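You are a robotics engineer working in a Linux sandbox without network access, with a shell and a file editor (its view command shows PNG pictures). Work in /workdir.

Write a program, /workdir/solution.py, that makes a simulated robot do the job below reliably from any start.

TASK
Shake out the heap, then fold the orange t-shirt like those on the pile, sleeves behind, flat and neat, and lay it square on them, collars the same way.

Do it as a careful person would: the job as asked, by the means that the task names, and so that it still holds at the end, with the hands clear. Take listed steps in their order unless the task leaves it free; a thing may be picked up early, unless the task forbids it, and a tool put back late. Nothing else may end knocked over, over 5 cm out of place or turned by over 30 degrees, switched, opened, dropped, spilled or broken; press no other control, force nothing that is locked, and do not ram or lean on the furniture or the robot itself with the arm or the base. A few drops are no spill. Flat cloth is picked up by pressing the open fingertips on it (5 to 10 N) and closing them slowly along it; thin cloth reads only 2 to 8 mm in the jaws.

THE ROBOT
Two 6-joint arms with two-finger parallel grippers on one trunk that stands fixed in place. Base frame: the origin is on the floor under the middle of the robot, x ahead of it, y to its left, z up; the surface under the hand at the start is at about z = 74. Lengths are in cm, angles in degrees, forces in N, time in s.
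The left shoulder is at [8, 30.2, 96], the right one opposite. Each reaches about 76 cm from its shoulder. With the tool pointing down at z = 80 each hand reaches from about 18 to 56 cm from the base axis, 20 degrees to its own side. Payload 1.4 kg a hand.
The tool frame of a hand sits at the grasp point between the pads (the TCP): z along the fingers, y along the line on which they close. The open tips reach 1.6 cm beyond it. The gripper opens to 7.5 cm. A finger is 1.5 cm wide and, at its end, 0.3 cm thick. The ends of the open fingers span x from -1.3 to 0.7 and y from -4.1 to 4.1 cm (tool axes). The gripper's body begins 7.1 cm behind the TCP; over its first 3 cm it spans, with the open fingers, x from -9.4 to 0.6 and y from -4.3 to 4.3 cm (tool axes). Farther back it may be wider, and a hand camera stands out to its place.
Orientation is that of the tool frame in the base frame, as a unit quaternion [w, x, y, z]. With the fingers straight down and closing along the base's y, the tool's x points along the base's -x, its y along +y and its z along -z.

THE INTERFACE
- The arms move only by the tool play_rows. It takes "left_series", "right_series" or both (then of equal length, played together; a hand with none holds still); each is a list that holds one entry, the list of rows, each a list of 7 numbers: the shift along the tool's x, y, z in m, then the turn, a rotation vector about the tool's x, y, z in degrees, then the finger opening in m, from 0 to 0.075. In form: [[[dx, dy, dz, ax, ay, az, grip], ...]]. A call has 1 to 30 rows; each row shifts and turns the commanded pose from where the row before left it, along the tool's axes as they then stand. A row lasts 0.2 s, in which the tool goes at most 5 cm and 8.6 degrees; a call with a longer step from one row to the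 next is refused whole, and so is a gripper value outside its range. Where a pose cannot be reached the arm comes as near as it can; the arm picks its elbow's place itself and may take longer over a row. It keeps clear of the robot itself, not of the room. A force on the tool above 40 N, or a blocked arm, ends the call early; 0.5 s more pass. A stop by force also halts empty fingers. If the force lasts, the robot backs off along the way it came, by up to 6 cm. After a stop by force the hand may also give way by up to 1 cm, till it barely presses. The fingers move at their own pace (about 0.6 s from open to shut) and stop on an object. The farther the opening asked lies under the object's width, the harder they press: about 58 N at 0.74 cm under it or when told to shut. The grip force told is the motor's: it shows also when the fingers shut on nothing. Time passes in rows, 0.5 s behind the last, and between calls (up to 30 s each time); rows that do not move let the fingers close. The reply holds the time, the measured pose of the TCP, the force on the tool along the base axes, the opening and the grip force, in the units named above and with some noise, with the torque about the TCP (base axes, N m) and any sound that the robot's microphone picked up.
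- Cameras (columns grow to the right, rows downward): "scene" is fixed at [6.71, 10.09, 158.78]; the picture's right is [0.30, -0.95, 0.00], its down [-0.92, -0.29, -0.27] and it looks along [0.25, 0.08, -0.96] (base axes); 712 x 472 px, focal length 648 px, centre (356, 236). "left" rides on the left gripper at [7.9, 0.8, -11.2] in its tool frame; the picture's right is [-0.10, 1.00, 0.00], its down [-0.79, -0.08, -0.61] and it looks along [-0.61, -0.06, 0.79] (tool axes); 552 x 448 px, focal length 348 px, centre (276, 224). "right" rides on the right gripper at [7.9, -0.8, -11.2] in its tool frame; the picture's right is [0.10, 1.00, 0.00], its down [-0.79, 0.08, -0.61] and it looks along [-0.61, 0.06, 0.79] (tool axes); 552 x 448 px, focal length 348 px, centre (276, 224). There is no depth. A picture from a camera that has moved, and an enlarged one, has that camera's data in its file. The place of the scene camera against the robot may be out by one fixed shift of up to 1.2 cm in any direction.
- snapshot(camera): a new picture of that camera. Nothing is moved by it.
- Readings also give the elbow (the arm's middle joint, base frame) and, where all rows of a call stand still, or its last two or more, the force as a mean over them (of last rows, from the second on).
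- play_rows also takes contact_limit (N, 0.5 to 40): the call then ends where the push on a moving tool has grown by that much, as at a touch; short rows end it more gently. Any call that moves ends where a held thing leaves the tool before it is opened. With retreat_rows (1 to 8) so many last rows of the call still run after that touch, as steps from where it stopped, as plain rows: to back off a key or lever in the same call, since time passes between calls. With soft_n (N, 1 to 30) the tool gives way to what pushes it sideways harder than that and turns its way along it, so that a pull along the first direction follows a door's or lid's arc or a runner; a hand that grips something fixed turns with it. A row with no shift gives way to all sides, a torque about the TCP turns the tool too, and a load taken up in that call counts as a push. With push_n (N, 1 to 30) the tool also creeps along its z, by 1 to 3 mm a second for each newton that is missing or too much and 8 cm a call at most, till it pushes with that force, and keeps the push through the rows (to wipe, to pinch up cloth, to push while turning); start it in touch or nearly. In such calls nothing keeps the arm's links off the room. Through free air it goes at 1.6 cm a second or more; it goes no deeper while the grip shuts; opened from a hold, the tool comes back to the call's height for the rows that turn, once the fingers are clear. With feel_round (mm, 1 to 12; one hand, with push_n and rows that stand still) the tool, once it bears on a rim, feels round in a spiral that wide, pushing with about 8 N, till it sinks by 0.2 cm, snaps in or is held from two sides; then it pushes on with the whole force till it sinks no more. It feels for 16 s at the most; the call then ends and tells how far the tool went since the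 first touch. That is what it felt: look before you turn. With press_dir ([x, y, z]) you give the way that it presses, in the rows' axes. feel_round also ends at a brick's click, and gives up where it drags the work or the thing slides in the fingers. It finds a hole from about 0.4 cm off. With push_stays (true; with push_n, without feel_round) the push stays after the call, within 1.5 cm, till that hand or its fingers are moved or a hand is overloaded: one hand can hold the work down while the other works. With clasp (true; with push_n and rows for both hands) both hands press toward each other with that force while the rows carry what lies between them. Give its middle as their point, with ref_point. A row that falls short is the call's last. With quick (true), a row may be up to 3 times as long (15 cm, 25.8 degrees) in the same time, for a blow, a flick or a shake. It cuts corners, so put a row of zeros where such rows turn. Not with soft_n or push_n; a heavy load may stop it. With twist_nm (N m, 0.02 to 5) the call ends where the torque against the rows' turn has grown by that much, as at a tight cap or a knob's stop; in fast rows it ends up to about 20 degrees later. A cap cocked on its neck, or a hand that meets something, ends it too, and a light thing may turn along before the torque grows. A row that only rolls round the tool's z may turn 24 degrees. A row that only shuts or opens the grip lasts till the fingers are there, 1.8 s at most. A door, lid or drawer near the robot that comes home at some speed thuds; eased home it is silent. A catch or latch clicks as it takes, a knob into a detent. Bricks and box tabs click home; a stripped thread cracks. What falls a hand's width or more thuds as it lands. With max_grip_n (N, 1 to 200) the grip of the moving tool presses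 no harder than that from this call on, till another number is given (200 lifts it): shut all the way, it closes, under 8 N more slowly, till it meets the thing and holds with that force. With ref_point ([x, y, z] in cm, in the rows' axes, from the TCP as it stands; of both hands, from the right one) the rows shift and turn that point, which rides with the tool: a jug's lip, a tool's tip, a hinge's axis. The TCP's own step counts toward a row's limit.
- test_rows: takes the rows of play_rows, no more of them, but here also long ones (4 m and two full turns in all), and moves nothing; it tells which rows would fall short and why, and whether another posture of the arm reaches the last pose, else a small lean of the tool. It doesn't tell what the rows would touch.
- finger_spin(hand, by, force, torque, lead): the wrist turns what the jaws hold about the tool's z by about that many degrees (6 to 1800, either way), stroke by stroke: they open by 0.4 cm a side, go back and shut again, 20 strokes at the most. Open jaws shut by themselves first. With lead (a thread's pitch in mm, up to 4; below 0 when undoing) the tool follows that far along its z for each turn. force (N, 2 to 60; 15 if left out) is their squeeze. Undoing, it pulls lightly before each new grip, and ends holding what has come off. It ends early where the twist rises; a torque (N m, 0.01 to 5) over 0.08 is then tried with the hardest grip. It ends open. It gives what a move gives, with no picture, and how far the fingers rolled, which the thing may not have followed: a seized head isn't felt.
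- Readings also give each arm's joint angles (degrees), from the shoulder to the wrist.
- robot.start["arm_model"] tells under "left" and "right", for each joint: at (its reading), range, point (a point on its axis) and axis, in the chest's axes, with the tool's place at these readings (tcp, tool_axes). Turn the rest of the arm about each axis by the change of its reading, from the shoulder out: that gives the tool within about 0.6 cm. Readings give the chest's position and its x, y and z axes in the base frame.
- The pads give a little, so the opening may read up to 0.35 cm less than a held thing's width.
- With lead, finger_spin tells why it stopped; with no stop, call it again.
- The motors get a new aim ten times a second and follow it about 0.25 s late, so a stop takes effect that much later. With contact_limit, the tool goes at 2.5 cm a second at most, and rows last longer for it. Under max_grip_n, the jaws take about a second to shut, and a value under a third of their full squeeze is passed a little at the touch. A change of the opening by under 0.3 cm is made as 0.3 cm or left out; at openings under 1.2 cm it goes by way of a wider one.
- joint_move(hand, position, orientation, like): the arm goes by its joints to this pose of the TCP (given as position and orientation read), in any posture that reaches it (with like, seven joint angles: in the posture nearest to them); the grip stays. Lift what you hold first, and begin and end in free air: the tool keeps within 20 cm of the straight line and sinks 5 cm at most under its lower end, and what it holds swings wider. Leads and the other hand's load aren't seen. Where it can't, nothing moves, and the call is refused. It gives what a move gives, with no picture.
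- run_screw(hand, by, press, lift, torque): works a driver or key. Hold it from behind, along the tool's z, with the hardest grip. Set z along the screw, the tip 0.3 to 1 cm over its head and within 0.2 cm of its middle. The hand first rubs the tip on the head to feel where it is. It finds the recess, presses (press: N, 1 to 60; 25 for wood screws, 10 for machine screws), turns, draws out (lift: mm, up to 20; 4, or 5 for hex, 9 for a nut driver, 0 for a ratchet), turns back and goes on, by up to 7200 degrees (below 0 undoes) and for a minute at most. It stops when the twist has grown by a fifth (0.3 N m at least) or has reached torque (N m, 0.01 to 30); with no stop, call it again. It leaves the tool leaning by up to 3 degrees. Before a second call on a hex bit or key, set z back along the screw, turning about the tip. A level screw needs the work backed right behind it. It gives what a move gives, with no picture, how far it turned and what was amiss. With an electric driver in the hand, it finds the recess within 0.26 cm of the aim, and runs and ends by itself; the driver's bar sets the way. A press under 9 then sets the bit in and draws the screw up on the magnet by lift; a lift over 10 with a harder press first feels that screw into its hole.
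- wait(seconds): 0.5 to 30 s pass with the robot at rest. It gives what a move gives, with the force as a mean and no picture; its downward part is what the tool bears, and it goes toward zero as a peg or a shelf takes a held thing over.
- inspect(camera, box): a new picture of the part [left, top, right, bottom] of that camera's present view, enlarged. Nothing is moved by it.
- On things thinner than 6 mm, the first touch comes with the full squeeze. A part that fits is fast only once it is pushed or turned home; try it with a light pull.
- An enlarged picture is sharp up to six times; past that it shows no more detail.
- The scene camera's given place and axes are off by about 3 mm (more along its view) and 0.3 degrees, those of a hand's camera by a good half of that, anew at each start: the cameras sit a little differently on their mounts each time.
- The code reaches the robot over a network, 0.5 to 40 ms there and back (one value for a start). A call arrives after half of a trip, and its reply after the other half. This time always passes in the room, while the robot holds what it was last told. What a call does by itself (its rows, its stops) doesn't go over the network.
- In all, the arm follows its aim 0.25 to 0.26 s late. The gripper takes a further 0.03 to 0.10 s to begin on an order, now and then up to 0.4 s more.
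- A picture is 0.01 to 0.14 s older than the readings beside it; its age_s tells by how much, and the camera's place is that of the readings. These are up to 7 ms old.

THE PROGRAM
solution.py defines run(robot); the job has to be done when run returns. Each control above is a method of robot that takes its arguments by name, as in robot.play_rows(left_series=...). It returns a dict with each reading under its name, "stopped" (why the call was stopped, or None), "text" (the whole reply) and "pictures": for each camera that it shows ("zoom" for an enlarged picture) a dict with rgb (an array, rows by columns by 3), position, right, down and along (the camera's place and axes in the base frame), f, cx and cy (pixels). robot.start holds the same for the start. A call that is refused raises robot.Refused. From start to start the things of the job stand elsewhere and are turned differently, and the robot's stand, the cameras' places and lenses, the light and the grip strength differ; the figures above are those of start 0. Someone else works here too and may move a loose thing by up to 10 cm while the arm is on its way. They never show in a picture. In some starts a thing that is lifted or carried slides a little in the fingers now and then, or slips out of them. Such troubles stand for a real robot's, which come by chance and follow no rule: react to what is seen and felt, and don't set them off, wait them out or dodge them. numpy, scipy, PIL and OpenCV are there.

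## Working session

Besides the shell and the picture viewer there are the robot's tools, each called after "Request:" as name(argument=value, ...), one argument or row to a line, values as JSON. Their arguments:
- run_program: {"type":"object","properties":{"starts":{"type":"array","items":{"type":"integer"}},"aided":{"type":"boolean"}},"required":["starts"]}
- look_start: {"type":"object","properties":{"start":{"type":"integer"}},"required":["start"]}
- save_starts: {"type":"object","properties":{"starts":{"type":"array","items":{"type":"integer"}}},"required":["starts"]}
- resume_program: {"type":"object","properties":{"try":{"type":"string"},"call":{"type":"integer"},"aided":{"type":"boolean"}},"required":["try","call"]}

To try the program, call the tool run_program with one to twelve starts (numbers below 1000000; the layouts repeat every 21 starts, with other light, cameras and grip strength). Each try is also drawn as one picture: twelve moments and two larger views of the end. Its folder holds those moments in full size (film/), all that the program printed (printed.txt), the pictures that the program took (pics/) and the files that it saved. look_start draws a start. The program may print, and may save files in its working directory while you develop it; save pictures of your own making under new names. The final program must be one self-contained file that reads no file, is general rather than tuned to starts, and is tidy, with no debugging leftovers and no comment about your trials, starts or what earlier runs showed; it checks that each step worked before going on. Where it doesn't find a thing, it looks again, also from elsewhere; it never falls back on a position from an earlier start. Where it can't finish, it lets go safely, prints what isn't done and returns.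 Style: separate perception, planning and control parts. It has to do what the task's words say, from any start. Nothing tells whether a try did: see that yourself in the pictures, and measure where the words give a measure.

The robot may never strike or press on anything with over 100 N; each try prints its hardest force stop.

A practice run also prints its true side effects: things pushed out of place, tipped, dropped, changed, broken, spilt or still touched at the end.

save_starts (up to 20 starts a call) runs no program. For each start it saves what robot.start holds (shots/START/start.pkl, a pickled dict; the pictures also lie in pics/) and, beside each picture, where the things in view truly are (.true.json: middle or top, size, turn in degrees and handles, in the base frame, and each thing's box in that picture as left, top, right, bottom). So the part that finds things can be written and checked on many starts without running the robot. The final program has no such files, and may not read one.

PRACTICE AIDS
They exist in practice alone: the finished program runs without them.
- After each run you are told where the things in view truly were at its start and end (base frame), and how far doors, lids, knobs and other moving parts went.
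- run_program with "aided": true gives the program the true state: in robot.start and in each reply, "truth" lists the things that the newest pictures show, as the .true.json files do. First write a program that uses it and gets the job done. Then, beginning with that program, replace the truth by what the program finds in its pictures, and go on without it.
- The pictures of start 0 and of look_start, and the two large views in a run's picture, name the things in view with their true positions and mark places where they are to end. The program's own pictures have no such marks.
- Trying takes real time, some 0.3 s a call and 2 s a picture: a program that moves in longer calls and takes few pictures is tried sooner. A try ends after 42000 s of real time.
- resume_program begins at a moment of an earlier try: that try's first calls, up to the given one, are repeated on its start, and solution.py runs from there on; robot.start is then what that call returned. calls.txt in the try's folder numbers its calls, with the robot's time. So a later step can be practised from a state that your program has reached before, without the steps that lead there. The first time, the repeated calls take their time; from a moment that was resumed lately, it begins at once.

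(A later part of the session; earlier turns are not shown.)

Request:
run_program(
  starts=[188,189,190,191,192,193,194,195,196,197,198,199],
)

```text
start 188: the program ran to its end; ended at 399 s after 264 calls; force stops 0; side effects: none; picture: runs/067_start188/film.png
truly, at the start (base frame, cm): orange t-shirt middle [32.4, 16.3, 78.6], its own corners (two of the hem, then the upper outer ends) [[42.2, 12.1, 74.2], [39.0, 14.0, 74.1], [42.0, 20.3, 77.0], [41.9, 18.9, 74.4]], the middle of its top edge [26.6, 18.4, 81.9], 12% lying open
truly, at the end (base frame, cm): orange t-shirt middle [45.1, -34.5, 80.1], its own corners (two of the hem, then the upper outer ends) [[59.8, -34.6, 79.1], [51.8, -41.7, 80.2], [49.8, -30.6, 79.9], [49.9, -39.6, 79.0]], the middle of its top edge [62.9, -40.0, 79.1], 29% lying open; folded orange t-shirt middle [47.2, -34.5, 77.9], turned -102.0 degrees; folded orange t-shirt middle [46.7, -33.8, 76.0], turned -104.0 degrees; shirt board middle [47.1, -34.2, 74.5], turned -103.0 degrees
truly, parts that move: left curtain slides from 0 (shut) to 806 (open) mm: 644.6 at the start, 644.6 to 644.6 on the way, 644.6 at the end

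start 189: the program ran to its end; ended at 914 s after 547 calls; force stops 0; side effects: none; picture: runs/067_start189/film.png
truly, at the start (base frame, cm): orange t-shirt middle [32.4, 16.4, 78.6], its own corners (two of the hem, then the upper outer ends) [[42.2, 12.1, 74.2], [39.0, 14.0, 74.1], [42.0, 20.3, 77.0], [41.9, 18.9, 74.4]], the middle of its top edge [26.6, 18.5, 81.9], 12% lying open; folded orange t-shirt middle [47.3, -39.5, 77.9], turned -107.0 degrees; folded orange t-shirt middle [46.9, -38.7, 76.0], turned -109.0 degrees; shirt board middle [47.2, -39.2, 74.5], turned -108.0 degrees
truly, at the end (base frame, cm): orange t-shirt middle [48.6, 24.9, 75.1], its own corners (two of the hem, then the upper outer ends) [[69.4, 31.2, 74.1], [42.6, 7.3, 74.1], [36.8, 1.1, 74.8], [68.8, 41.0, 74.4]], the middle of its top edge [64.7, 14.3, 75.1], 49% lying open; folded orange t-shirt middle [47.3, -39.5, 77.9], turned -107.0 degrees; folded orange t-shirt middle [46.9, -38.7, 76.0], turned -109.0 degrees; shirt board middle [47.2, -39.2, 74.5], turned -108.0 degrees
truly, parts that move: left curtain slides from 0 (shut) to 806 (open) mm: 644.6 at the start, 644.6 to 644.6 on the way, 644.6 at the end
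This go failed: the pile was not found
This go failed: the chest is creased
This go failed: the pile was not found
This go failed: the pile was not found
This go failed: the pile was not found
Not done: the shirt does not lie neatly folded on the pile

start 190: the program ran to its end; ended at 379 s after 224 calls; force stops 0; side effects: none; picture: runs/067_start190/film.png
truly, at the start (base frame, cm): orange t-shirt middle [32.4, 16.4, 78.6], its own corners (two of the hem, then the upper outer ends) [[42.2, 12.1, 74.2], [39.0, 14.0, 74.1], [42.0, 20.3, 77.0], [41.9, 18.9, 74.4]], the middle of its top edge [26.6, 18.5, 81.9], 12% lying open; folded orange t-shirt middle [45.9, -33.7, 77.9], turned -79.0 degrees; folded orange t-shirt middle [45.2, -33.2, 76.0], turned -82.0 degrees; shirt board middle [45.7, -33.5, 74.5], turned -80.0 degrees
truly, at the end (base frame, cm): orange t-shirt middle [43.2, -33.3, 80.1], its own corners (two of the hem, then the upper outer ends) [[55.9, -28.5, 79.1], [51.4, -40.6, 80.1], [45.7, -28.9, 79.9], [49.9, -36.0, 79.0]], the middle of its top edge [60.5, -31.1, 79.3], 29% lying open; folded orange t-shirt middle [46.1, -33.3, 77.9], turned -83.0 degrees; folded orange t-shirt middle [45.4, -32.8, 76.0], turned -85.0 degrees; shirt board middle [45.9, -33.0, 74.5], turned -84.0 degrees
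truly, parts that move: left curtain slides from 0 (shut) to 806 (open) mm: 644.6 at the start, 644.6 to 644.6 on the way, 644.6 at the end

start 191: the program ran to its end; ended at 384 s after 238 calls; force stops 0; side effects: none; picture: runs/067_start191/film.png
truly, at the start (base frame, cm): orange t-shirt middle [32.4, 16.3, 78.6], its own corners (two of the hem, then the upper outer ends) [[42.2, 12.1, 74.2], [39.0, 14.0, 74.1], [42.0, 20.3, 77.0], [41.9, 18.9, 74.4]], the middle of its top edge [26.6, 18.4, 81.9], 12% lying open
truly, at the end (base frame, cm): orange t-shirt middle [46.5, -35.3, 80.2], its own corners (two of the hem, then the upper outer ends) [[60.0, -32.7, 79.1], [55.6, -40.0, 80.2], [52.3, -30.2, 80.1], [51.1, -41.3, 79.4]], the middle of its top edge [64.8, -37.2, 79.1], 28% lying open; folded orange t-shirt middle [49.0, -36.1, 77.9], turned -96.0 degrees; folded orange t-shirt middle [48.4, -35.4, 76.0], turned -98.0 degrees; shirt board middle [48.9, -35.8, 74.5], turned -97.0 degrees
truly, parts that move: left curtain slides from 0 (shut) to 806 (open) mm: 644.6 at the start, 644.6 to 644.6 on the way, 644.6 at the end

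start 192: the program ran to its end; ended at 1615 s after 919 calls; force stops 0; side effects: none; picture: runs/067_start192/film.png
truly, at the start (base frame, cm): orange t-shirt middle [31.4, 23.5, 78.1], its own corners (two of the hem, then the upper outer ends) [[21.9, 22.2, 74.9], [32.2, 25.7, 74.1], [22.7, 12.8, 74.8], [23.8, 29.9, 74.1]], the middle of its top edge [42.0, 20.1, 74.4], 12% lying open
truly, at the end (base frame, cm): orange t-shirt middle [43.1, 21.5, 77.3], its own corners (two of the hem, then the upper outer ends) [[45.9, 39.7, 78.0], [44.6, 33.9, 74.2], [41.5, 15.8, 84.0], [50.0, 26.8, 74.1]], the middle of its top edge [39.6, 8.0, 74.1], 18% lying open
truly, parts that move: left curtain slides from 0 (shut) to 806 (open) mm: 644.6 at the start, 644.6 to 644.6 on the way, 644.6 at the end
This go failed: the hem was not found
Not done: the shirt does not lie neatly folded on the pile

start 193: the program ran to its end; ended at 578 s after 342 calls; force stops 0; side effects: none; picture: runs/067_start193/film.png
truly, at the start (base frame, cm): orange t-shirt middle [32.4, 16.4, 78.6], its own corners (two of the hem, then the upper outer ends) [[42.2, 12.1, 74.2], [39.0, 14.0, 74.1], [42.0, 20.3, 77.0], [41.9, 18.9, 74.4]], the middle of its top edge [26.6, 18.5, 81.9], 12% lying open; folded orange t-shirt middle [47.5, -36.3, 77.9], turned -104.0 degrees; folded orange t-shirt middle [47.0, -35.6, 76.0], turned -107.0 degrees; shirt board middle [47.4, -36.0, 74.5], turned -106.0 degrees
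truly, at the end (base frame, cm): orange t-shirt middle [44.4, -35.6, 80.2], its own corners (two of the hem, then the upper outer ends) [[58.5, -33.2, 79.1], [51.7, -42.6, 79.9], [48.0, -33.2, 79.8], [49.7, -37.6, 79.0]], the middle of its top edge [59.1, -39.8, 79.2], 29% lying open; folded orange t-shirt middle [47.0, -36.0, 77.9], turned -105.0 degrees; folded orange t-shirt middle [46.6, -35.3, 76.0], turned -108.0 degrees; shirt board middle [47.0, -35.7, 74.5], turned -106.0 degrees
truly, parts that move: left curtain slides from 0 (shut) to 806 (open) mm: 644.6 at the start, 644.6 to 644.6 on the way, 644.6 at the end
This go failed: the fold across is not neat

start 194: the program ran to its end; ended at 745 s after 446 calls; force stops 0; side effects: none; picture: runs/067_start194/film.png
truly, at the start (base frame, cm): orange t-shirt middle [27.6, 20.5, 78.1], its own corners (two of the hem, then the upper outer ends) [[37.1, 21.8, 74.9], [26.8, 18.3, 74.1], [36.3, 31.2, 74.8], [35.2, 14.1, 74.1]], the middle of its top edge [17.0, 23.9, 74.4], 12% lying open; folded orange t-shirt middle [46.4, -31.7, 77.9], turned -77.0 degrees; folded orange t-shirt middle [45.7, -31.3, 76.0], turned -79.0 degrees
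truly, at the end (base frame, cm): orange t-shirt middle [44.1, -31.1, 80.2], its own corners (two of the hem, then the upper outer ends) [[55.9, -25.4, 79.1], [55.2, -33.1, 79.5], [48.6, -26.1, 80.2], [48.8, -33.5, 79.4]], the middle of its top edge [62.6, -28.7, 79.1], 29% lying open; folded orange t-shirt middle [45.9, -31.4, 77.9], turned -81.0 degrees; folded orange t-shirt middle [45.2, -31.0, 76.0], turned -83.0 degrees; shirt board middle [45.7, -31.2, 74.5], turned -82.0 degrees
truly, parts that move: left curtain slides from 0 (shut) to 806 (open) mm: 644.6 at the start, 644.6 to 644.6 on the way, 644.6 at the end
This go failed: the shirt does not lie square on the pile

start 195: the program ran to its end; ended at 537 s after 316 calls; force stops 0; side effects: none; picture: runs/067_start195/film.png
truly, at the start (base frame, cm): orange t-shirt middle [31.4, 18.5, 78.1], its own corners (two of the hem, then the upper outer ends) [[21.9, 17.2, 74.9], [32.2, 20.7, 74.1], [22.7, 7.8, 74.8], [23.8, 24.9, 74.1]], the middle of its top edge [42.0, 15.1, 74.4], 12% lying open; folded orange t-shirt middle [51.0, -35.1, 77.9], turned -98.0 degrees; folded orange t-shirt middle [50.5, -34.4, 76.0], turned -101.0 degrees; shirt board middle [50.9, -34.8, 74.5], turned -100.0 degrees
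truly, at the end (base frame, cm): orange t-shirt middle [47.7, -34.9, 80.1], its own corners (two of the hem, then the upper outer ends) [[66.4, -30.0, 79.1], [55.7, -39.0, 80.0], [53.9, -31.8, 79.8], [52.8, -39.9, 79.0]], the middle of its top edge [65.2, -40.2, 79.1], 29% lying open; folded orange t-shirt middle [49.8, -35.3, 77.9], turned -100.0 degrees; folded orange t-shirt middle [49.3, -34.7, 76.0], turned -103.0 degrees; shirt board middle [49.7, -35.1, 74.5], turned -102.0 degrees
truly, parts that move: left curtain slides from 0 (shut) to 806 (open) mm: 644.6 at the start, 644.6 to 644.6 on the way, 644.6 at the end
This go failed: the fold across is not neat
This go failed: a sleeve lies where the side fold is to be pinched

start 196: the program ran to its end; ended at 385 s after 233 calls; force stops 0; side effects: none; picture: runs/067_start196/film.png
truly, at the start (base frame, cm): orange t-shirt middle [27.6, 20.5, 78.1], its own corners (two of the hem, then the upper outer ends) [[37.1, 21.8, 74.9], [26.8, 18.3, 74.1], [36.3, 31.2, 74.8], [35.2, 14.1, 74.1]], the middle of its top edge [17.0, 23.9, 74.4], 12% lying open; folded orange t-shirt middle [40.9, -32.3, 77.9], turned -88.0 degrees; folded orange t-shirt middle [40.3, -31.7, 76.0], turned -91.0 degrees
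truly, at the end (base frame, cm): orange t-shirt middle [39.0, -30.3, 80.2], its own corners (two of the hem, then the upper outer ends) [[51.4, -26.8, 79.2], [48.3, -37.6, 80.5], [42.8, -27.8, 80.8], [45.1, -33.1, 79.7]], the middle of its top edge [56.0, -32.6, 79.5], 29% lying open; folded orange t-shirt middle [40.7, -30.5, 77.9], turned -92.0 degrees; folded orange t-shirt middle [40.1, -29.9, 76.0], turned -95.0 degrees; shirt board middle [40.6, -30.3, 74.5], turned -94.0 degrees
truly, parts that move: left curtain slides from 0 (shut) to 806 (open) mm: 644.6 at the start, 644.6 to 644.6 on the way, 644.6 at the end

start 197: the program ran to its end; ended at 408 s after 239 calls; force stops 0; side effects: none; picture: runs/067_start197/film.png
truly, at the start (base frame, cm): orange t-shirt middle [27.6, 20.5, 78.1], its own corners (two of the hem, then the upper outer ends) [[37.1, 21.8, 74.9], [26.8, 18.3, 74.1], [36.3, 31.2, 74.8], [35.2, 14.1, 74.1]], the middle of its top edge [17.0, 23.9, 74.4], 12% lying open; folded orange t-shirt middle [42.7, -32.8, 77.9], turned -85.0 degrees; folded orange t-shirt middle [42.1, -32.3, 76.0], turned -88.0 degrees; shirt board middle [42.6, -32.6, 74.5], turned -86.0 degrees
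truly, at the end (base frame, cm): orange t-shirt middle [40.7, -32.1, 80.2], its own corners (two of the hem, then the upper outer ends) [[54.4, -26.1, 79.4], [49.5, -37.0, 80.5], [44.3, -26.6, 79.9], [48.4, -35.4, 79.0]], the middle of its top edge [58.7, -31.9, 79.1], 28% lying open; folded orange t-shirt middle [42.2, -32.3, 77.9], turned -87.0 degrees; folded orange t-shirt middle [41.6, -31.8, 76.0], turned -90.0 degrees; shirt board middle [42.1, -32.1, 74.5], turned -88.0 degrees
truly, parts that move: left curtain slides from 0 (shut) to 806 (open) mm: 644.6 at the start, 644.6 to 644.6 on the way, 644.6 at the end

start 198: the program ran to its end; ended at 358 s after 216 calls; force stops 0; side effects: none; picture: runs/067_start198/film.png
truly, at the start (base frame, cm): orange t-shirt middle [31.6, 17.6, 78.6], its own corners (two of the hem, then the upper outer ends) [[21.8, 21.9, 74.2], [25.0, 20.0, 74.1], [22.0, 13.7, 77.0], [22.1, 15.1, 74.4]], the middle of its top edge [37.4, 15.5, 81.9], 12% lying open; folded orange t-shirt middle [49.4, -35.4, 77.9], turned -109.0 degrees; folded orange t-shirt middle [49.0, -34.6, 76.0], turned -111.0 degrees; shirt board middle [49.4, -35.1, 74.5], turned -110.0 degrees
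truly, at the end (base frame, cm): orange t-shirt middle [48.3, -37.1, 80.1], its own corners (two of the hem, then the upper outer ends) [[61.8, -39.7, 79.1], [56.3, -47.4, 80.2], [55.7, -36.2, 80.4], [53.1, -40.2, 79.0]], the middle of its top edge [66.2, -41.9, 79.1], 29% lying open; folded orange t-shirt middle [51.1, -36.9, 77.9], turned -108.0 degrees; folded orange t-shirt middle [50.7, -36.2, 76.0], turned -111.0 degrees; shirt board middle [51.0, -36.6, 74.5], turned -110.0 degrees
truly, parts that move: left curtain slides from 0 (shut) to 806 (open) mm: 644.6 at the start, 644.6 to 644.6 on the way, 644.6 at the end

start 199: the program ran to its end; ended at 372 s after 217 calls; force stops 0; side effects: none; picture: runs/067_start199/film.png
truly, at the start (base frame, cm): orange t-shirt middle [37.6, 20.5, 78.1], its own corners (two of the hem, then the upper outer ends) [[47.1, 21.8, 74.9], [36.8, 18.3, 74.1], [46.3, 31.2, 74.8], [45.2, 14.1, 74.1]], the middle of its top edge [27.0, 23.9, 74.4], 12% lying open
truly, at the end (base frame, cm): orange t-shirt middle [56.7, -25.9, 80.0], its own corners (two of the hem, then the upper outer ends) [[68.1, -17.5, 79.1], [69.1, -25.8, 79.5], [59.2, -21.4, 80.2], [65.2, -27.9, 79.0]], the middle of its top edge [75.0, -20.5, 79.1], 30% lying open
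truly, parts that move: left curtain slides from 0 (shut) to 806 (open) mm: 644.6 at the start, 644.6 to 644.6 on the way, 644.6 at the end
This go failed: the fold across is not neat
```

```bash
cd /workdir; cat tmp/pk.py; echo ------; cat tmp/pk2.py; echo -----; cat tmp/fin6.py; cmp solution.py tmp/sol066.py && echo same; wc solution.py
```

```text
import sys,re; sys.path.insert(0,'/workdir/dev')
from off import *
from multiprocessing import Pool
num=lambda f:int(os.path.basename(f).split('_')[0])
def views(f,wood):
    z=f.replace('%03d_scene'%num(f),'%03d_zoom'%(num(f)+1))
    return [view(g,wood=wood) for g in (f,z) if os.path.exists(g)]
def find(run):
    F=[f for f in sorted(glob.glob(f'/workdir/runs/{run}/pics/*.png'),key=num) if 'zoom' not in f]
    sc=[i for i,f in enumerate(F) if 'scene' in f]
    if len(sc)<3: return []
    wood=view(F[sc[1]]).wood_colour; out=[]
    for j in sc[3:]:
        if j+1<len(F) and 'scene' in F[j-1] and 'right' in F[j+1] and 10<=num(F[j])-num(F[j-1])<=13:
            i=j-1
            while 'scene' in F[i]: i-=1
            if not 'right' in F[i] and not 'left' in F[i]: continue
            while 'scene' not in F[i]: i-=1
            b,a=views(F[i],wood),views(F[j],wood)
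            for near in [(43,-18),(48,-27),(38,-28)]:
                dot=find_dot(b,vec(*near),PILE_TOP)
                if dot is not None: break
            if dot is None: continue
            d2=find_dot(a,dot,PACKET_TOP-.5)
            if d2 is None: continue
            h=knit_heading(a[0],Place(d2,-20),PACKET_TOP)
            if h is None: continue
            fit=fit_pile(b,Place(dot,h).moved(2.9)); pile=Place(dot,fit.heading).moved(2.9)
            out.append(dict(run=run,before=F[i],after=F[j],lays=j-i,wood=wood,pile=tuple(pile),dot=d2,knit=h,mid=[os.path.basename(f)[:-4] for f in F[i+1:j]]))
    return out
if __name__=='__main__':
    R=[r for r in sorted(os.listdir('/workdir/runs')) if r[:3] in ('061','062','065')]
    P=sum(Pool(8).map(find,R,1),[])
    pickle.dump(P,open('/workdir/tmp/pk.pkl','wb'))
    for p in P: print(p['run'],num(p['before']),num(p['after']),p['pile'][0],round(p['pile'][1],1),Place(*p['pile']).local(p['dot']),round(p['knit']-p['pile'][1],1),p['mid'])
------
import sys; sys.path.insert(0,'/workdir/tmp')
from pk import *
P=pickle.load(open('/workdir/tmp/pk.pkl','rb')); k=8; ims=[]
for p in P:
    pile=Place(*p['pile']); b,a=views(p['before'],p['wood']),views(p['after'],p['wood'])
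    txt=''
    try:
        o=Outline(b,pile); fold,length,edges=o.top_half(BENCH); dot=find_dot(b,fold.spot(16),TABLE+.8)
        h=knit_heading(b[0],Place(dot,fold.heading),TABLE+.8); txt='u%.1f s%.1f'%(fold.local(dot)[0],fold.heading-h)
    except Exception as e: pass
    off=np.stack(np.mgrid[24:-24:-1/k,20:-20:-1/k],-1)
    im=a[0].sample(load(p['after'])['rgb'].astype('f4'),at_height(pile.origin+off@pile.axes,80))
    im=(im+1.0*(im-cv2.GaussianBlur(im,(0,0),8))).clip(0,255).astype('u1').copy()
    px=lambda uv:(int((20-uv[1])*k),int((24-uv[0])*k))
    for d,c in ((0,(0,0,255)),(2.5,(0,110,0))):
        hh=FOLDED_SIZE/2+d
        for t in np.linspace(-1,1,31):
            for q in ((t,1),(t,-1),(1,t),(-1,t)): cv2.circle(im,px(hh*q),1,c,-1)
    cv2.putText(im,p['run'][-3:]+' '+txt+' x%d'%(p['lays']-1-sum('scene' not in m for m in p['mid'])),(5,18),0,0.6,(0,0,0),2)
    ims.append(im); print(p['run'],txt,round(overhang(a,pile),1),round(creasing(a[0],Place(p['dot'],p['knit']),PACKET_TOP,(21,24)),3))
show(ims[:15],5,out='/workdir/tmp/m1.png'); show(ims[15:],5,out='/workdir/tmp/m2.png')
-----
import sys,re; sys.path.insert(0,'/workdir/dev')
from off import *
run,a,b=sys.argv[1],int(sys.argv[2]),int(sys.argv[3]); kinds=sys.argv[4].split(',')
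F=sorted(glob.glob(f'/workdir/runs/{run}/pics/*.png'),key=lambda f:int(os.path.basename(f).split('_')[0]))
F=[f for f in F if a<=int(os.path.basename(f).split('_')[0])<=b and any(k in f for k in kinds)]
ims=[]
for f in F:
    im=load(f)['rgb']; cv2.putText(im,os.path.basename(f)[:-4],(5,40),0,1.4,(255,255,255),4); ims.append(im)
c=int(np.ceil(np.sqrt(len(ims))))
show(ims,c,w=min(712,1800//c)); print(len(ims))
same
 1800 11967 96347 solution.py
```

```bash
cd /workdir; for s in 189 192 193 199; do echo == $s; cat runs/067_start$s/printed.txt; ls runs/067_start$s/pics | wc -l; done; ls src; wc -l src/*
```

```text
== 189
This go failed: the pile was not found
This go failed: the chest is creased
This go failed: the pile was not found
This go failed: the pile was not found
This go failed: the pile was not found
Not done: the shirt does not lie neatly folded on the pile
290
== 192
This go failed: the hem was not found
Not done: the shirt does not lie neatly folded on the pile
400
== 193
This go failed: the fold across is not neat
170
== 199
This go failed: the fold across is not neat
118
a_head.py
b_kinematics.py
c_perception.py
c_shirt.py
d_planning.py
e_control.py
f_task.py
  106 src/a_head.py
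  149 src/b_kinematics.py
  244 src/c_perception.py
  212 src/c_shirt.py
  329 src/d_planning.py
  251 src/e_control.py
  532 src/f_task.py
 1823 total
```

```bash
cd /workdir; sed -i "s/in ('061','062','065')/in ('067',)/" tmp/pk.py; sed -i "s/^show(ims\[:15\].*/show(ims[:15],5,out='\/workdir\/tmp\/m1.png')/" tmp/pk2.py; time python3 tmp/pk.py; time python3 tmp/pk2.py
```

```text
067_start188 242 265 [ 51.1 -24.5] -36.2 [-1.9 -1.3] -6.3 ['245_left', '246_right', '254_scene']
067_start190 208 232 [ 46.6 -20.6] -18.3 [-2.  -0.2] -2.2 ['210_left', '212_left', '213_right', '221_scene']
067_start193 331 354 [ 50.8 -26.6] -36.3 [-2.5 -0.8] -2.7 ['333_left', '335_left', '336_right', '344_scene']
067_start195 299 324 [ 53.7 -24.5] -34.8 [-3.  -0.3] -3.2 ['301_left', '303_right', '305_left', '306_right', '314_scene']
067_start196 211 238 [ 43.  -17.8] -12.6 [-0.8 -1.2] -3.9 ['213_left', '216_right', '218_left', '219_right', '227_scene']
067_start197 222 247 [ 44.5 -21.6] -20.4 [-0.8 -0.6] -4.6 ['224_left', '225_right', '229_right', '237_scene']
067_start198 205 227 [ 55.2 -29.9] -39.2 [-2.6 -0.8] -1.3 ['207_left', '208_right', '216_scene']
067_start188 u16.0 s1.0 0.2 0.135
067_start190 u16.7 s-1.5 0.3 0.113
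067_start193 u16.8 s0.0 0.4 0.082
067_start195 u14.5 s-3.5 0.0 0.132
067_start196 u17.0 s0.0 0.2 0.134
067_start197 u17.3 s-3.0 0.3 0.095
067_start198 u16.3 s-1.0 0.6 0.038
real	0m2.595s
user	0m3.690s
sys	0m0.539s

real	0m2.538s
user	0m2.603s
sys	0m0.178s
```

```bash
cd /workdir; cat src/f_task.py
```

```text
# ------------------------------------------------------------------ the job

TIME_ALLOWED = 1600.0  # after this the shirt is not shaken out anew
TIME_FOR_A_GO = 500.0
MIDDLE = 16.0  # the y along which the shirt is spread out
FARTHEST_EDGE = 29.0  # the table has to begin nearer than this
FARTHEST_LEFT = 64.0  # for the left hand, when it lays the shirt away from the robot
BENCH = Place(vec(36.3, 34.5), -38.0)  # where it lies between its two folds
ASIDE = vec(40, 25)  # where it is put down, clear of the pile
HIGHEST_ASIDE = {LEFT: 142.0, RIGHT: 126.0}
DOT_TO_FOLD = 15.4
DOT_TO_COLLAR = 20.3
DOT_ON_PILE = vec(-2.9, 0.0)
PACKET_TOP = PILE_TOP + 3.0
SIDE_HOLDS = {LEFT: vec(1.5, -13.2), RIGHT: vec(26.9, -12.2)}  # where the hands take the side fold, from the cross fold's middle
SIDE_MIDDLE = sum(SIDE_HOLDS.values()) / 2
# Ways of the hands, as (distance along the lay, height[, forward tilt[, turn[, shift to the left]]]).
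WHIP = [(45.5, 143.5), (34.5, 144.5), (30.5, 149.5), (42.5, 146.5), (53.5, 137.5), (66.5, 135.5), (61.5, 145), (62.5, 143),
        (62.5, 128.5), (57, 117), (48.5, 106), (40, 96)]
CROSS_LAY = [(37.5, 108.5), (30, 103.5), (2, 81, 15), (-1, 77.3, 25)]
SIDE_LAY_STARTS = [(-10, 126), (-10, 123), (-7, 123), (-4, 123), (-1, 122)]
SIDE_DRAG = [(4.5, 106.7, 0, 0, -1.5), (25.1, 103.2, 0, -9.5, -1.2), (12.6, 104.7, 0, -1, -1.6)]
SIDE_LAY = [(-8.45, 86, 20), (-11.45, 82.2, 30)]
PATS = [(7, -11), (-16, -10.5), (-16, 10.5)]  # where on the pile the folds tend to stand up


def cross_line(body, width, dot, fixed_view):
    """The middle of the line along which a spread shirt is to be folded across, and the shirt's width there."""
    (u, v), height = body.local(dot), TABLE + 0.4
    if find_dot([fixed_view], dot, height) is None:
        u = HEM_TO_DOT - 0.5 + 0.25 * (u - HEM_TO_DOT)  # a hand's view from afar is rougher than measuring from the hem
    # Shade beside the shirt can pass for cloth; the print tells on which side, and the knit how the shirt really runs.
    slant = (knit_heading(fixed_view, body.moved(32), height) or body.heading) - body.heading
    spare = max(0, width - HEM_WIDTH - 0.8) / 2
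    offset = np.clip(v - DOT_TO_FOLD * np.radians(slant), -spare, spare)
    return body.moved(min(u, HEM_TO_DOT + 0.6) - DOT_TO_FOLD, offset, np.clip(slant, -8, 8)), width - 2 * spare


def lay_drift(pile):
    """How far the shirt lands shifted and turned from where it is aimed: more to the left, the farther the arms reach."""
    return vec(0.2, np.interp(pile.origin[0], (43, 55), (-0.6, 0.3)), 0.5)


class Job:
    def __init__(self, robot):
        self.arms = Arms(robot)
        self.eyes = Eyes(robot, self.arms)
        self.pile = self.home = self.edge = None
        self.pile_moved, self.on_pile, self.top_dot = False, False, DOT_ON_PILE

    # ---- looking and pinching

    def doubts(self, outline, place, size):
        """The parts of an outline's rim, on a rectangle of the table, beyond which the cloth may go on unseen."""
        rim = outline.rim[~outline.by_table]
        rim = rim[(place.outside(rim, size) < 0) & (rim[:, 0] > self.edge + 2.5) & (rim[:, 1] < TABLE_LEFT)
                  & (self.pile.outside(rim, BOARD_SIZE) > 5)]
        return rim if len(rim) * CELL > 3 else rim[:0]

    def survey(self, place, size, sides=SIDES, height=TABLE + 0.6):
        """The shirt's outline; these free hands look at what the fixed camera misses of it on a rectangle."""
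        self.arms.park(sides)
        views, spots = self.eyes.look("scene"), np.clip(place.grid(size, 10), (self.edge + 1, -np.inf), (np.inf, TABLE_LEFT))
        for side in sides:
            with suppress(Trouble):
                outline = Outline(views, self.pile, height)
                if not len(self.doubts(outline, place, size)) and unseen(views, spots).mean() < 0.9:
                    return outline
            closer = self.eyes.look_at(side, spots, unseen(views, spots))
            error = hand_error(closer[0], views, place.origin, 34)
            note("aligned", side, *error)
            views = views + [view.moved(*error) for view in closer]
        return Outline(views, self.pile, height)

    def find_print(self, views, near, height, side):
        """The disc on a shirt's chest: as these views show it, else as this hand sees it from just above."""
        dot = find_dot(views, near, height)
        return find_dot(self.eyes.look_down(side, at_height(near, height)), near, height) if dot is None else dot

    def pinch(self, pinches, views, opening=0.045):
        """Pinch places found in these views, each hand steered by its own camera.

        Too thin a grip is tried again, wider and deeper inside; then with the hand rocked, in case only one finger bears on the cloth.
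        """
        self.arms.park([side for side in SIDES if side not in pinches and not self.arms.holds(side)])
        for rock in (0, 0, 4, -4):
            pinches = {side: pinch._replace(spot=np.maximum(pinch.spot, (self.edge + 1.5, -np.inf))) for side, pinch in pinches.items()}
            poses, steered = plan_pinches(pinches, self.arms.command, self.pile), {}
            self.arms.hover(poses, opening)
            for side, pinch in pinches.items():
                _, shift = hand_error(self.eyes.glance(side), views, pinch.spot, 13)
                note("hover", side, pinch, shift)
                steered[side] = pinch._replace(spot=pinch.spot - shift * min(1, 2.5 / (norm(shift) + 1e-6)), yaw=yaw_of(poses[side][1]))
            poses = plan_pinches(steered, self.arms.command, self.pile)
            try:
                self.arms.press_and_close({side: (point, frame @ turn(0, rock)) for side, (point, frame) in poses.items()})
            except Trouble:
                self.arms.let_go(pinches)
                self.arms.park(pinches)
                continue
            pinches = {side: pinch._replace(spot=pinch.spot + pinch.deeper, deeper=pinch.deeper / 2, thickness=0.0,
                                            height=pinch.height - 0.3 * (self.arms.borne(side) < 4))
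                       for side, pinch in pinches.items() if not self.arms.holds(side) or self.arms.gap(side) < pinch.thickness}
            if not pinches:
                return
            self.arms.let_go(pinches)
            opening = 0.07
        raise Trouble("the fingers caught no cloth")

    # ---- the pile

    def fit_pile(self, guess):
        """Look over the pile, and again from elsewhere as long as it isn't seen well; gives its place and the views."""
        self.arms.park()
        views = self.eyes.look("scene")
        searched = [guess or Place(shoulder(RIGHT)[:2] + 40 * towards(heading), 0.0) for heading in (-5, -55, 40)]
        place = searched.pop(0)
        for look in range(6):
            spots = place.grid(FOLDED_SIZE + 4, 7)
            views += self.eyes.look_at(RIGHT, spots, unseen(views, spots))
            pile, quality = find_pile(views, guess, search=not guess or look > 0)
            note("pile", pile, quality)
            if quality > 0.5 - 0.025 * look:
                return pile, views
            place = pile if quality > 0.25 and look % 2 == 0 or not searched else searched.pop(0)
        raise Trouble("the pile was not found")

    def take_stock(self):
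        """Find the table's near edge and the pile; its rim leaves four ways open for the collars, and its print tells which it is."""
        self.arms.park()
        self.edge = near_edge(self.eyes.look("scene"))
        if self.edge > FARTHEST_EDGE:
            raise Trouble("too little of the table lies within reach of both hands")
        pile, views = self.fit_pile(None)
        views += self.eyes.look_down(RIGHT, at_height(pile.origin - 7 * towards(heading_of(RIGHT, pile.origin)), PILE_TOP + 4))
        printed = read_print(views, pile.origin)
        note("print", pile, printed)
        if printed and abs(wrap(printed.heading - pile.heading)) > 45:
            pile, _ = self.fit_pile(printed.moved(*-DOT_ON_PILE))
        self.pile = pile

    def find_top_dot(self, pile, views):
        """The disc on the pile's top shirt; a hand's view from afar is too rough for this."""
        return self.find_print([view for view in views if view.hand is None], pile.spot(*DOT_ON_PILE),
                               PACKET_TOP if self.on_pile else PILE_TOP, RIGHT)

    def locate_pile(self, guess):
        """Find the pile's heading by its rim and its exact place by the disc on top."""
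        self.pile, views = self.fit_pile(guess)
        dot = self.find_top_dot(self.pile, views)
        note("top dot", None if dot is None else self.pile.local(dot))
        if dot is not None and norm(self.pile.local(dot) - self.top_dot) < 4.5:
            self.pile = Place(dot, self.pile.heading).moved(*-self.top_dot)

    def move_pile(self, misfit, bench=None):
        """Slide the pile about as long as that makes its place fit better; gives the misfit that is left."""
        idle, stuck = 0, []
        for _ in range(5):
            before, push = self.pile, plan_push(self.pile, misfit, bench, stuck)
            if push is None or idle > 1:
                break
            expected = Place(*after_push(before.origin, before.heading, push))
            note("push", push, expected, misfit(*expected))
            try:
                self.arms.push_pile(before, push)
            except Trouble:
                note("TROUBLE push", trouble)
                expected = before
                stuck.append(push)
            self.locate_pile(expected)
            idle += norm(self.pile.origin - before.origin) < 0.2 * norm(expected.origin - before.origin) + 0.4
        return misfit(*self.pile)

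    def restore_pile(self):
        """Slide the pile back to where it stood."""
        if self.pile_moved:
            self.locate_pile(self.pile)
            self.move_pile(lambda origin, heading: displacement(origin, heading, self.home))
            self.pile_moved = norm(self.pile.origin - self.home.origin) > 4.3

    def clear_pile(self):
        """Take a badly laid shirt off the pile."""
        if self.on_pile:
            self.arms.park()
            self.on_pile, self.top_dot = False, DOT_ON_PILE
            self.pinch({RIGHT: Pinch(self.pile.spot(-10, 4), 4 * self.pile.axes[0], self.pile.heading + 90, height=PILE_TOP)},
                       self.eyes.look("scene"))
            self.arms.carry(way(RIGHT, at_height(self.pile.spot(-10, 4), 132)))
            self.put_down()

    # ---- shaking out

    def take_tips(self, outline, tips):
        """Pinch the cloth just inside a point of its rim, with each hand named."""
        inward = {side: outline.inward(tip) for side, tip in tips.items()}
        self.pinch({side: Pinch(tip + 2.2 * inward[side], 1.8 * inward[side], bearing(inward[side])) for side, tip in tips.items()},
                   outline.views)

    def pick_up(self):
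        """Take the shirt by its rim, wherever that is within easy reach; gives the hand that holds it."""
        self.arms.park()
        try:
            outline = Outline(self.eyes.look("scene"), self.pile, TABLE + 1.5)
        except Trouble:
            outline = self.survey(Place(vec(48, MIDDLE), 0.0), (50, 64), height=TABLE + 1.5)
        costs = {side: np.maximum(radius_of(side, outline.rim) - 48, 0) + 2 * np.maximum(self.edge + 11 - outline.rim[:, 0], 0)
                 + 3 * np.maximum(8 - self.pile.outside(outline.rim, BOARD_SIZE), 0) + 0.1 * norm(outline.rim - vec(38, 0))
                 + 5 * ~outline.by_table + 3 * (side == LEFT) for side in SIDES}
        side = min(SIDES, key=lambda side: costs[side].min())
        self.take_tips(outline, {side: outline.rim[costs[side].argmin()]})
        return side

    def leave_to(self, keeper):
        """Leave the shirt to one hand, and take the other away."""
        other = OTHER[keeper]
        if self.arms.holds(other):
            self.arms.carry({**way(keeper, vec(36, 10 + 8 * SIGN[keeper], 112)), **way(other, vec(38, 10 + 22 * SIGN[other], 104))}, speed=6)
        self.arms.let_go([other])
        self.arms.park([other])

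    def shake(self, side):
        """Shake the shirt out as it hangs from one hand."""
        now, top = self.arms.command[side][0], vec(36, 10 - 4 * SIGN[side], 146)
        self.arms.carry(way(side, now + np.clip(128 - now[2], 0, 15) * UP, top), speed=8)
        self.arms.whip(way(side, top - 9 * UP, top, top - 9 * UP, top, top))

    def take_tail(self, holder, length):
        """Shake the shirt, trail it over the table and take its lowest point with the other hand."""
        taker, trail = OTHER[holder], Place(vec(max(35, self.edge + 13), 8), 78 * SIGN[holder])
        self.shake(holder)
        for _ in range(3):
            reach = min(40, length - 18)
            self.arms.carry(way(holder, at_height(trail.spot(-12), min(146, TABLE + length + 12)),
                                at_height(trail.spot(reach), TABLE + max(15, length - reach - 6))), speed=6)
            outline = self.survey(trail.moved(-12), (30, 26), [taker])
            tip = outline.tip(-trail.axes[0])
            note("tail", tip)
            if radius_of(taker, tip) < PINCH_REACH - 2 and self.pile.outside(tip, BOARD_SIZE) > 4:
                return self.take_tips(outline, {taker: tip})
            length = np.clip(length - trail.local(tip)[0], 35, 90)
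        raise Trouble("the shirt's end did not come within reach")

    def hang(self):
        """Lift the shirt between the hands and stretch it; gives its ridge."""
        place, ridge = Place(vec(32, MIDDLE), 0.0), Ridge(np.clip(self.arms.span() - 3, 32, 58) / 2)
        self.arms.carry(ridge.way(place, [(3, 112), (0, 138)]), speed=6)
        return self.arms.tauten(ridge, place, 138)

    def lay_away(self, ridge, middle):
        """Lay the hanging shirt down with its lowest edge toward the robot, still holding it; gives how it hung."""
        place, ridge = Place(vec(max(31, self.edge + 9), middle), 0.0), ridge.wider(-0.8)
        far, depth = 69 - place.origin[0], np.interp(2 * ridge.half, (45, 60, 70, 75), (66, 58, 51, 46))
        for allowed in (13, 21):
            self.arms.carry(ridge.way(place, [(-1, min(146, TABLE + depth + 9))]), rest=3)
            self.arms.carry(ridge.way(place, [(1, TABLE + depth), (far - 3, TABLE + max(10, depth - 0.9 * (far - 4))), (far, 84)]))
            try:
                outline = Outline(self.eyes.look("scene"), self.pile)
                landed = place.local(outline.tip(vec(-1, 0)))[0]
            except Trouble:
                landed = 28
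            note("landed", landed)
            if -7 < landed < allowed:
                return Drape(outline, place.spot(depth), self.arms.span())
            depth = np.clip(depth - landed + 2, 24, 66)
        raise Trouble("the shirt's lower edge did not come within reach")

    def take_hem(self, drape):
        """Let go of the laid shirt's shoulders and pinch both ends of its hem."""
        self.arms.let_go()
        outline = self.survey(Place(drape.spot(vec(4, 0)), 0.0), (24, 62))
        corners = outline.hem()
        if not corners:
            raise Trouble("the hem does not lie straight")
        place = Place(np.mean(corners, 0), bearing(corners[0] - corners[1]) - 90)
        self.pinch({side: Pinch(corner + vec(2.0, -1.5 * SIGN[side]) @ place.axes, vec(1.4, -1.4 * SIGN[side]) @ place.axes,
                                place.heading + 90, 40, place.heading) for side, corner in zip(SIDES, corners)}, outline.views)

    def take_sleeve(self, drape, side):
        """Let go of the laid shirt with this hand and pinch the tip of its sleeve."""
        spot, root = drape.spot(SLEEVE_TIPS[side] - [(0, 0), (1, 5 * SIGN[side])])
        self.arms.let_go([side])
        outline = self.survey(Place(spot, 0.0), (14, 14), [side])
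        self.take_tips(outline, {side: outline.tip(unit(spot - root), spot)})

    def move_on(self, ridge, middle):
        """Lay the shirt down and take its hem if it hung by the shoulders, else a sleeve; gives the hands that did, if any."""
        for relaid in (False, True):
            drape = self.lay_away(ridge, middle)
            side, corners = (RIGHT, HEM_ENDS) if drape.by_shoulders else (next_sleeve(drape), SLEEVE_TIPS)
            if side is None:
                return ()
            shift = shift_for_pinch(side, drape.spot(corners[side]), self.pile)
            note("sleeve", side, drape.spot(corners[side]), shift)
            if abs(shift) < 3 or relaid:
                break
            middle = min(middle + shift + 2 * np.sign(shift), FARTHEST_LEFT - ridge.half)
        if drape.by_shoulders:
            self.take_hem(drape)
            return SIDES
        self.take_sleeve(drape, side)
        return (side,)

    def find_hem(self):
        """Shake the shirt out, go on to both sleeves and from there to both ends of the hem; gives that ridge."""
        failures, grips = 0, [(LEFT,)]
        while self.arms.clock() < TIME_ALLOWED and failures < 10:
            holders = self.arms.holders()
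            try:
                if not holders:
                    first = self.pick_up()
                    self.take_tail(first, 60)
                    self.leave_to(OTHER[first])
                elif len(holders) == 1:
                    self.take_tail(holders[0], 76)
                    grips = [(OTHER[holders[0]],)]
                else:
                    ridge, newest = self.hang(), grips[-1]
                    if newest == SIDES and -10 < 2 * ridge.half - HEM_WIDTH < 1.5:
                        return ridge
                    promising = newest != SIDES and 2 * ridge.half > HEM_WIDTH and len(grips) < 5
                    # At first a sleeve tends to lie far to the right, by the pile.
                    grips.append(self.move_on(ridge, MIDDLE + (8 if len(grips) == 1 else 3)) if promising else ())
                    if not grips[-1]:
                        self.leave_to(newest[0])
            except Trouble:
                note("TROUBLE hem", trouble)
                failures, holders = failures + 1, self.arms.holders()
                if holders and failures % 2:
                    self.leave_to(holders[0])
                else:
                    self.put_down()
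        raise Trouble("the hem was not found")

    def fling(self, ridge):
        """Whip the shirt out by its hem and let it land flat, collar away; gives the place of its hem."""
        place, hem = Place(vec(0, MIDDLE), 0.0), max(24, self.edge + 1)
        self.arms.carry(ridge.wider(0.6).way(place, [(57.5, 147)]), rest=3)
        self.arms.whip(ridge.wider(0.6).way(place, WHIP))
        self.arms.carry(ridge.way(place, [(hem + 3, 80), (hem, 77.3)]), speed=3.5)
        self.arms.let_go()
        return place.moved(hem - 1.5)

    def spread(self):
        """Get the shirt to lie flat and face up; gives the line along which to fold it across, its width and the views."""
        for _ in range(6):
            ridge = self.find_hem()
            try:
                place = self.fling(ridge)
                outline = self.survey(place.moved(26), (52, 54))
                body, width = outline.body(place)
                dot = self.find_print(outline.views, body.spot(44), TABLE + 0.4, LEFT)
                note("spread", body, width, None if dot is None else body.local(dot))
                if width and dot is not None and (np.abs(body.local(dot) - (HEM_TO_DOT + 1.5, 0)) < (6.5, 4.5)).all():
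                    return *cross_line(body, width, dot, outline.views[0]), outline.views
                # The left hand ends up with the corner that it starts from, so the right one turns the shirt over.
                sign = -1 if dot is None else 1
                self.take_tips(outline, {LEFT: outline.tip(unit(vec(-1, sign)), place.spot(0, ridge.half * sign))})
            except Trouble:
                note("TROUBLE spread", trouble)
                self.put_down()
        raise Trouble("the shirt would not lie flat")

    # ---- folding

    def fold_across(self, line, width, views):
        """Lift the shirt by its side seams on this line, and lay it on the bench with its lower half underneath."""
        self.pinch({side: Pinch(line.spot(0, (width / 2 - 2.2) * sign), -0.5 * sign * line.axes[1], line.heading, 30, line.heading + 80)
                    for side, sign in SIGN.items()}, views)
        ridge = self.arms.ridge(line.heading)
        taut = ridge.wider(2.8 + 0.6 * max(0, HEM_WIDTH - width))
        note("ridge", ridge)
        self.arms.carry(ridge.wider(-1).way(line, [(0, 84), (2, 104)]))
        self.arms.carry(ridge.wider(-1).way(BENCH, [(26, 116)]))
        self.arms.carry(taut.way(BENCH, [(39, 112)]), speed=2.5, rest=2)
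        self.arms.carry(taut.way(BENCH, CROSS_LAY), speed=3.5)
        self.arms.let_go()

    def locate_top(self, fussy=False):
        """If the shirt lies well on the bench: its frame at the middle of the fold, how much too long it is, and the views."""
        outline = self.survey(BENCH.moved(14, -4), (44, 44))
        fold, length, edges = outline.top_half(BENCH)
        dot = self.find_print(outline.views, fold.spot(DOT_TO_FOLD), TABLE + 0.8, LEFT)
        if dot is None:
            raise Trouble("the print does not show on the folded shirt")
        heading = knit_heading(outline.views[0], Place(dot, fold.heading), TABLE + 0.8) or fold.heading
        u, v = fold.local(dot)
        note("half", fold, length, edges - v, heading, u, v)
        top, longer = Place(dot, heading).moved(-u), u + DOT_TO_COLLAR - FOLDED_SIZE[0]
        if (abs(longer + 0.5) > (1.4 if fussy else 2.3) or abs(heading - fold.heading) > (3.7 if fussy else 7)
                or abs(length - FOLDED_SIZE[0]) > 4 or (np.abs(edges - v) < FOLDED_SIZE[1] / 2 + 3).any()):
            raise Trouble("the fold across is not neat")
        if fussy and length - u < DOT_TO_COLLAR - 1.25:
            raise Trouble("the collar has flopped over")
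        note("sleeve out", outline.sides(top, np.arange(12, 29, 4))[0], 100 * creasing(outline.views[0], top.moved(u), TABLE + 0.8, (25, 34)))
        if fussy and outline.sides(top, np.arange(12, 29, 4))[0].min() > -25.5:
            raise Trouble("a sleeve lies where the side fold is to be pinched")
        if fussy and creasing(outline.views[0], top.moved(u), TABLE + 0.8, (25, 34)) > 0.125:
            raise Trouble("the chest is creased")
        return top, longer, outline.views

    def take_side_line(self, top, views):
        """Pinch all layers at both ends of the line along which the right side is to be folded, and lift them."""
        # Beyond the right hand the fold follows its jaws, so they point a little toward the collar.
        self.pinch({side: Pinch(top.spot(*SIDE_HOLDS[side]), deeper * top.axes[0], top.heading + closing, slack, top.heading, thickness=least)
                    for side, deeper, closing, slack, least in ((LEFT, 0.3, 90, 25, 0.25), (RIGHT, -1.0, 100, 8, 0.45))}, views, 0.07)
        line = top.moved(*SIDE_MIDDLE, 90)
        ridge = self.arms.ridge(line.heading)
        note("ridge", ridge)
        self.arms.carry(ridge.wider(-0.5).way(line, [(0, 84), (4, 100), (6, 124)]), speed=3.5)
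        return ridge

    def lay_error(self):
        """How far the laid shirt is shifted and turned on the pile, if the fixed camera shows its print."""
        views, wanted = self.eyes.look("scene"), self.pile.spot(*self.top_dot)
        dot = find_dot(views, wanted, PACKET_TOP)
        if dot is None:
            return np.zeros(3)
        heading = knit_heading(views[0], Place(dot, self.pile.heading), PACKET_TOP) or self.pile.heading
        return vec(*self.pile.local(dot) - self.top_dot, heading - self.pile.heading)

    def lay_on_pile(self, top, longer, views):
        """Lay the shirt on the pile, to the left and back, so that both sides end up behind it; lay it anew till it is square."""
        ridge = self.take_side_line(top, views)
        half = (FOLDED_SIZE[0] + longer) / 2
        aim = self.pile.moved(*vec(SIDE_MIDDLE[0] - half, 0, 0) - lay_drift(self.pile))
        self.arms.carry(ridge.way(aim.moved(angle=90), [(6, 127)]), speed=3.5)
        taut = ridge.wider(3.5)
        self.on_pile, self.top_dot = True, vec(half - DOT_TO_COLLAR, 0)
        # A fold that is laid again comes out wider, so the shirt is then dragged less far.
        for tries_left, short in ((2, 0.0), (1, 1.3), (0, 1.8)):
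            place = aim.moved(angle=90)
            self.arms.carry(taut.way(place, [taut.within_reach(place, SIDE_LAY_STARTS)]), speed=2.5, rest=3)
            self.arms.carry(taut.way(place, [(u - short, *rest) for u, *rest in SIDE_DRAG] + SIDE_LAY), speed=2.5)
            error = self.lay_error()
            note("laid", error)
            if not tries_left or (np.abs(error) < (1.8, 1.8, 8.5)).all():
                break
            aim = aim.moved(*-vec(0.8, 0.6, 0.5) * np.clip(error, (-4, -4, -10), (4, 4, 10)))
            self.arms.carry(ridge.wider(2).way(place, [SIDE_LAY[0], (3, 104), (2, 122)]), speed=4)
        self.arms.let_go()

    def pat_down(self):
        """Press the laid shirt's folds flat."""
        self.arms.park([LEFT])
        for u, v in PATS:
            touch = Pinch(self.pile.spot(u, v), None, self.pile.heading + 90, 15, height=PILE_TOP - 0.6)
            self.arms.pat(RIGHT, *plan_pinches({RIGHT: touch}, self.arms.command, self.pile)[RIGHT])

    def check_packet(self, slack):
        """Make sure that the shirt lies square and smooth on the pile, print up, with nothing hanging over."""
        self.arms.park()
        fixed, spots = self.eyes.look("scene"), self.pile.grid(FOLDED_SIZE + 6, 7)
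        closer = self.eyes.look_at(RIGHT, spots, unseen(fixed, spots))
        dot, wanted = self.find_top_dot(self.pile, fixed), self.top_dot
        self.top_dot = vec(np.inf, 0) if dot is None else self.pile.local(dot)
        faults = vec(*np.abs(self.top_dot - wanted), overhang(fixed, self.pile), overhang(closer, fit_pile(closer, self.pile)))
        note("packet", self.top_dot - wanted, faults[2:])
        if (faults > vec(2.2, 2.0, 2.3, 3.0) + slack).any():
            raise Trouble("the shirt does not lie square on the pile")
        heading = knit_heading(fixed[0], Place(dot, self.pile.heading), PACKET_TOP) or self.pile.heading
        note("creases", 100 * creasing(fixed[0], Place(dot, heading), PACKET_TOP, (21, 24)))
        if creasing(fixed[0], Place(dot, heading), PACKET_TOP, (21, 24)) > 0.165 + 0.12 * slack:
            raise Trouble("the shirt does not lie smooth on the pile")

    def put_down(self):
        """Lay whatever the hands hold on the table, away from the pile, and let it go."""
        holders = self.arms.holders()
        try:
            if holders:
                self.on_pile, self.top_dot = False, DOT_ON_PILE
            if len(holders) == 1:
                self.leave_to(holders[0])
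                self.arms.carry(way(holders[0], at_height(ASIDE, HIGHEST_ASIDE[holders[0]]), at_height(ASIDE, 86)))
            elif holders:
                self.arms.carry(Ridge(13).way(Place(ASIDE, 0.0), [(4, 132), (4, 86)]))
        finally:
            self.arms.let_go()
            self.arms.park()

    def make_room(self):
        """Get the shirt off the pile and the pile back in its place; if that fails, move the shirt out of the way and push again."""
        self.put_down()
        self.clear_pile()
        self.restore_pile()
        if self.pile_moved and self.pile.origin[1] > self.home.origin[1] + 5:
            self.pick_up()
            self.put_down()
            self.restore_pile()

    def time_for_a_go(self):
        return self.arms.clock() < TIME_ALLOWED - TIME_FOR_A_GO

    def fold(self, slack):
        """One go at folding the shirt and laying it on the pile; the slack widens what passes as neat."""
        if self.pile is None:
            self.take_stock()
        self.make_room()
        self.fold_across(*self.spread())
        top, _, _ = self.locate_top(fussy=slack < 0.5 and self.time_for_a_go())
        self.locate_pile(self.pile)
        self.home, self.pile_moved = self.home or self.pile, True
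        if self.move_pile(lambda origin, heading: lay_strain(origin, heading, top), top) > 35:
            raise Trouble("the pile could not be brought within reach of both hands")
        self.lay_on_pile(*self.locate_top())
        self.pat_down()
        self.check_packet(slack)

    def tidy_up(self):
        """Leave the pile where it stood and the hands empty and clear."""
        for step in (self.put_down, self.restore_pile, self.restore_pile, self.arms.park):
            try:
                step()
            except Trouble as trouble:
                print("While tidying up:", trouble)
        if self.pile_moved:
            print("Not done: the pile is not back in its place")


def run(robot):
    job, done = Job(robot), False
    for slack in (0.0, 0.3, 0.6, 0.8, 1.0):
        try:
            job.fold(slack)
            done = True
        except (Trouble, ValueError, IndexError) as trouble:
            print("This go failed:", trouble)
            note("TROUBLE job", trouble)
        if done or not job.time_for_a_go():
            break
    if not done:
        print("Not done: the shirt does not lie neatly folded on the pile")
    job.tidy_up()
```

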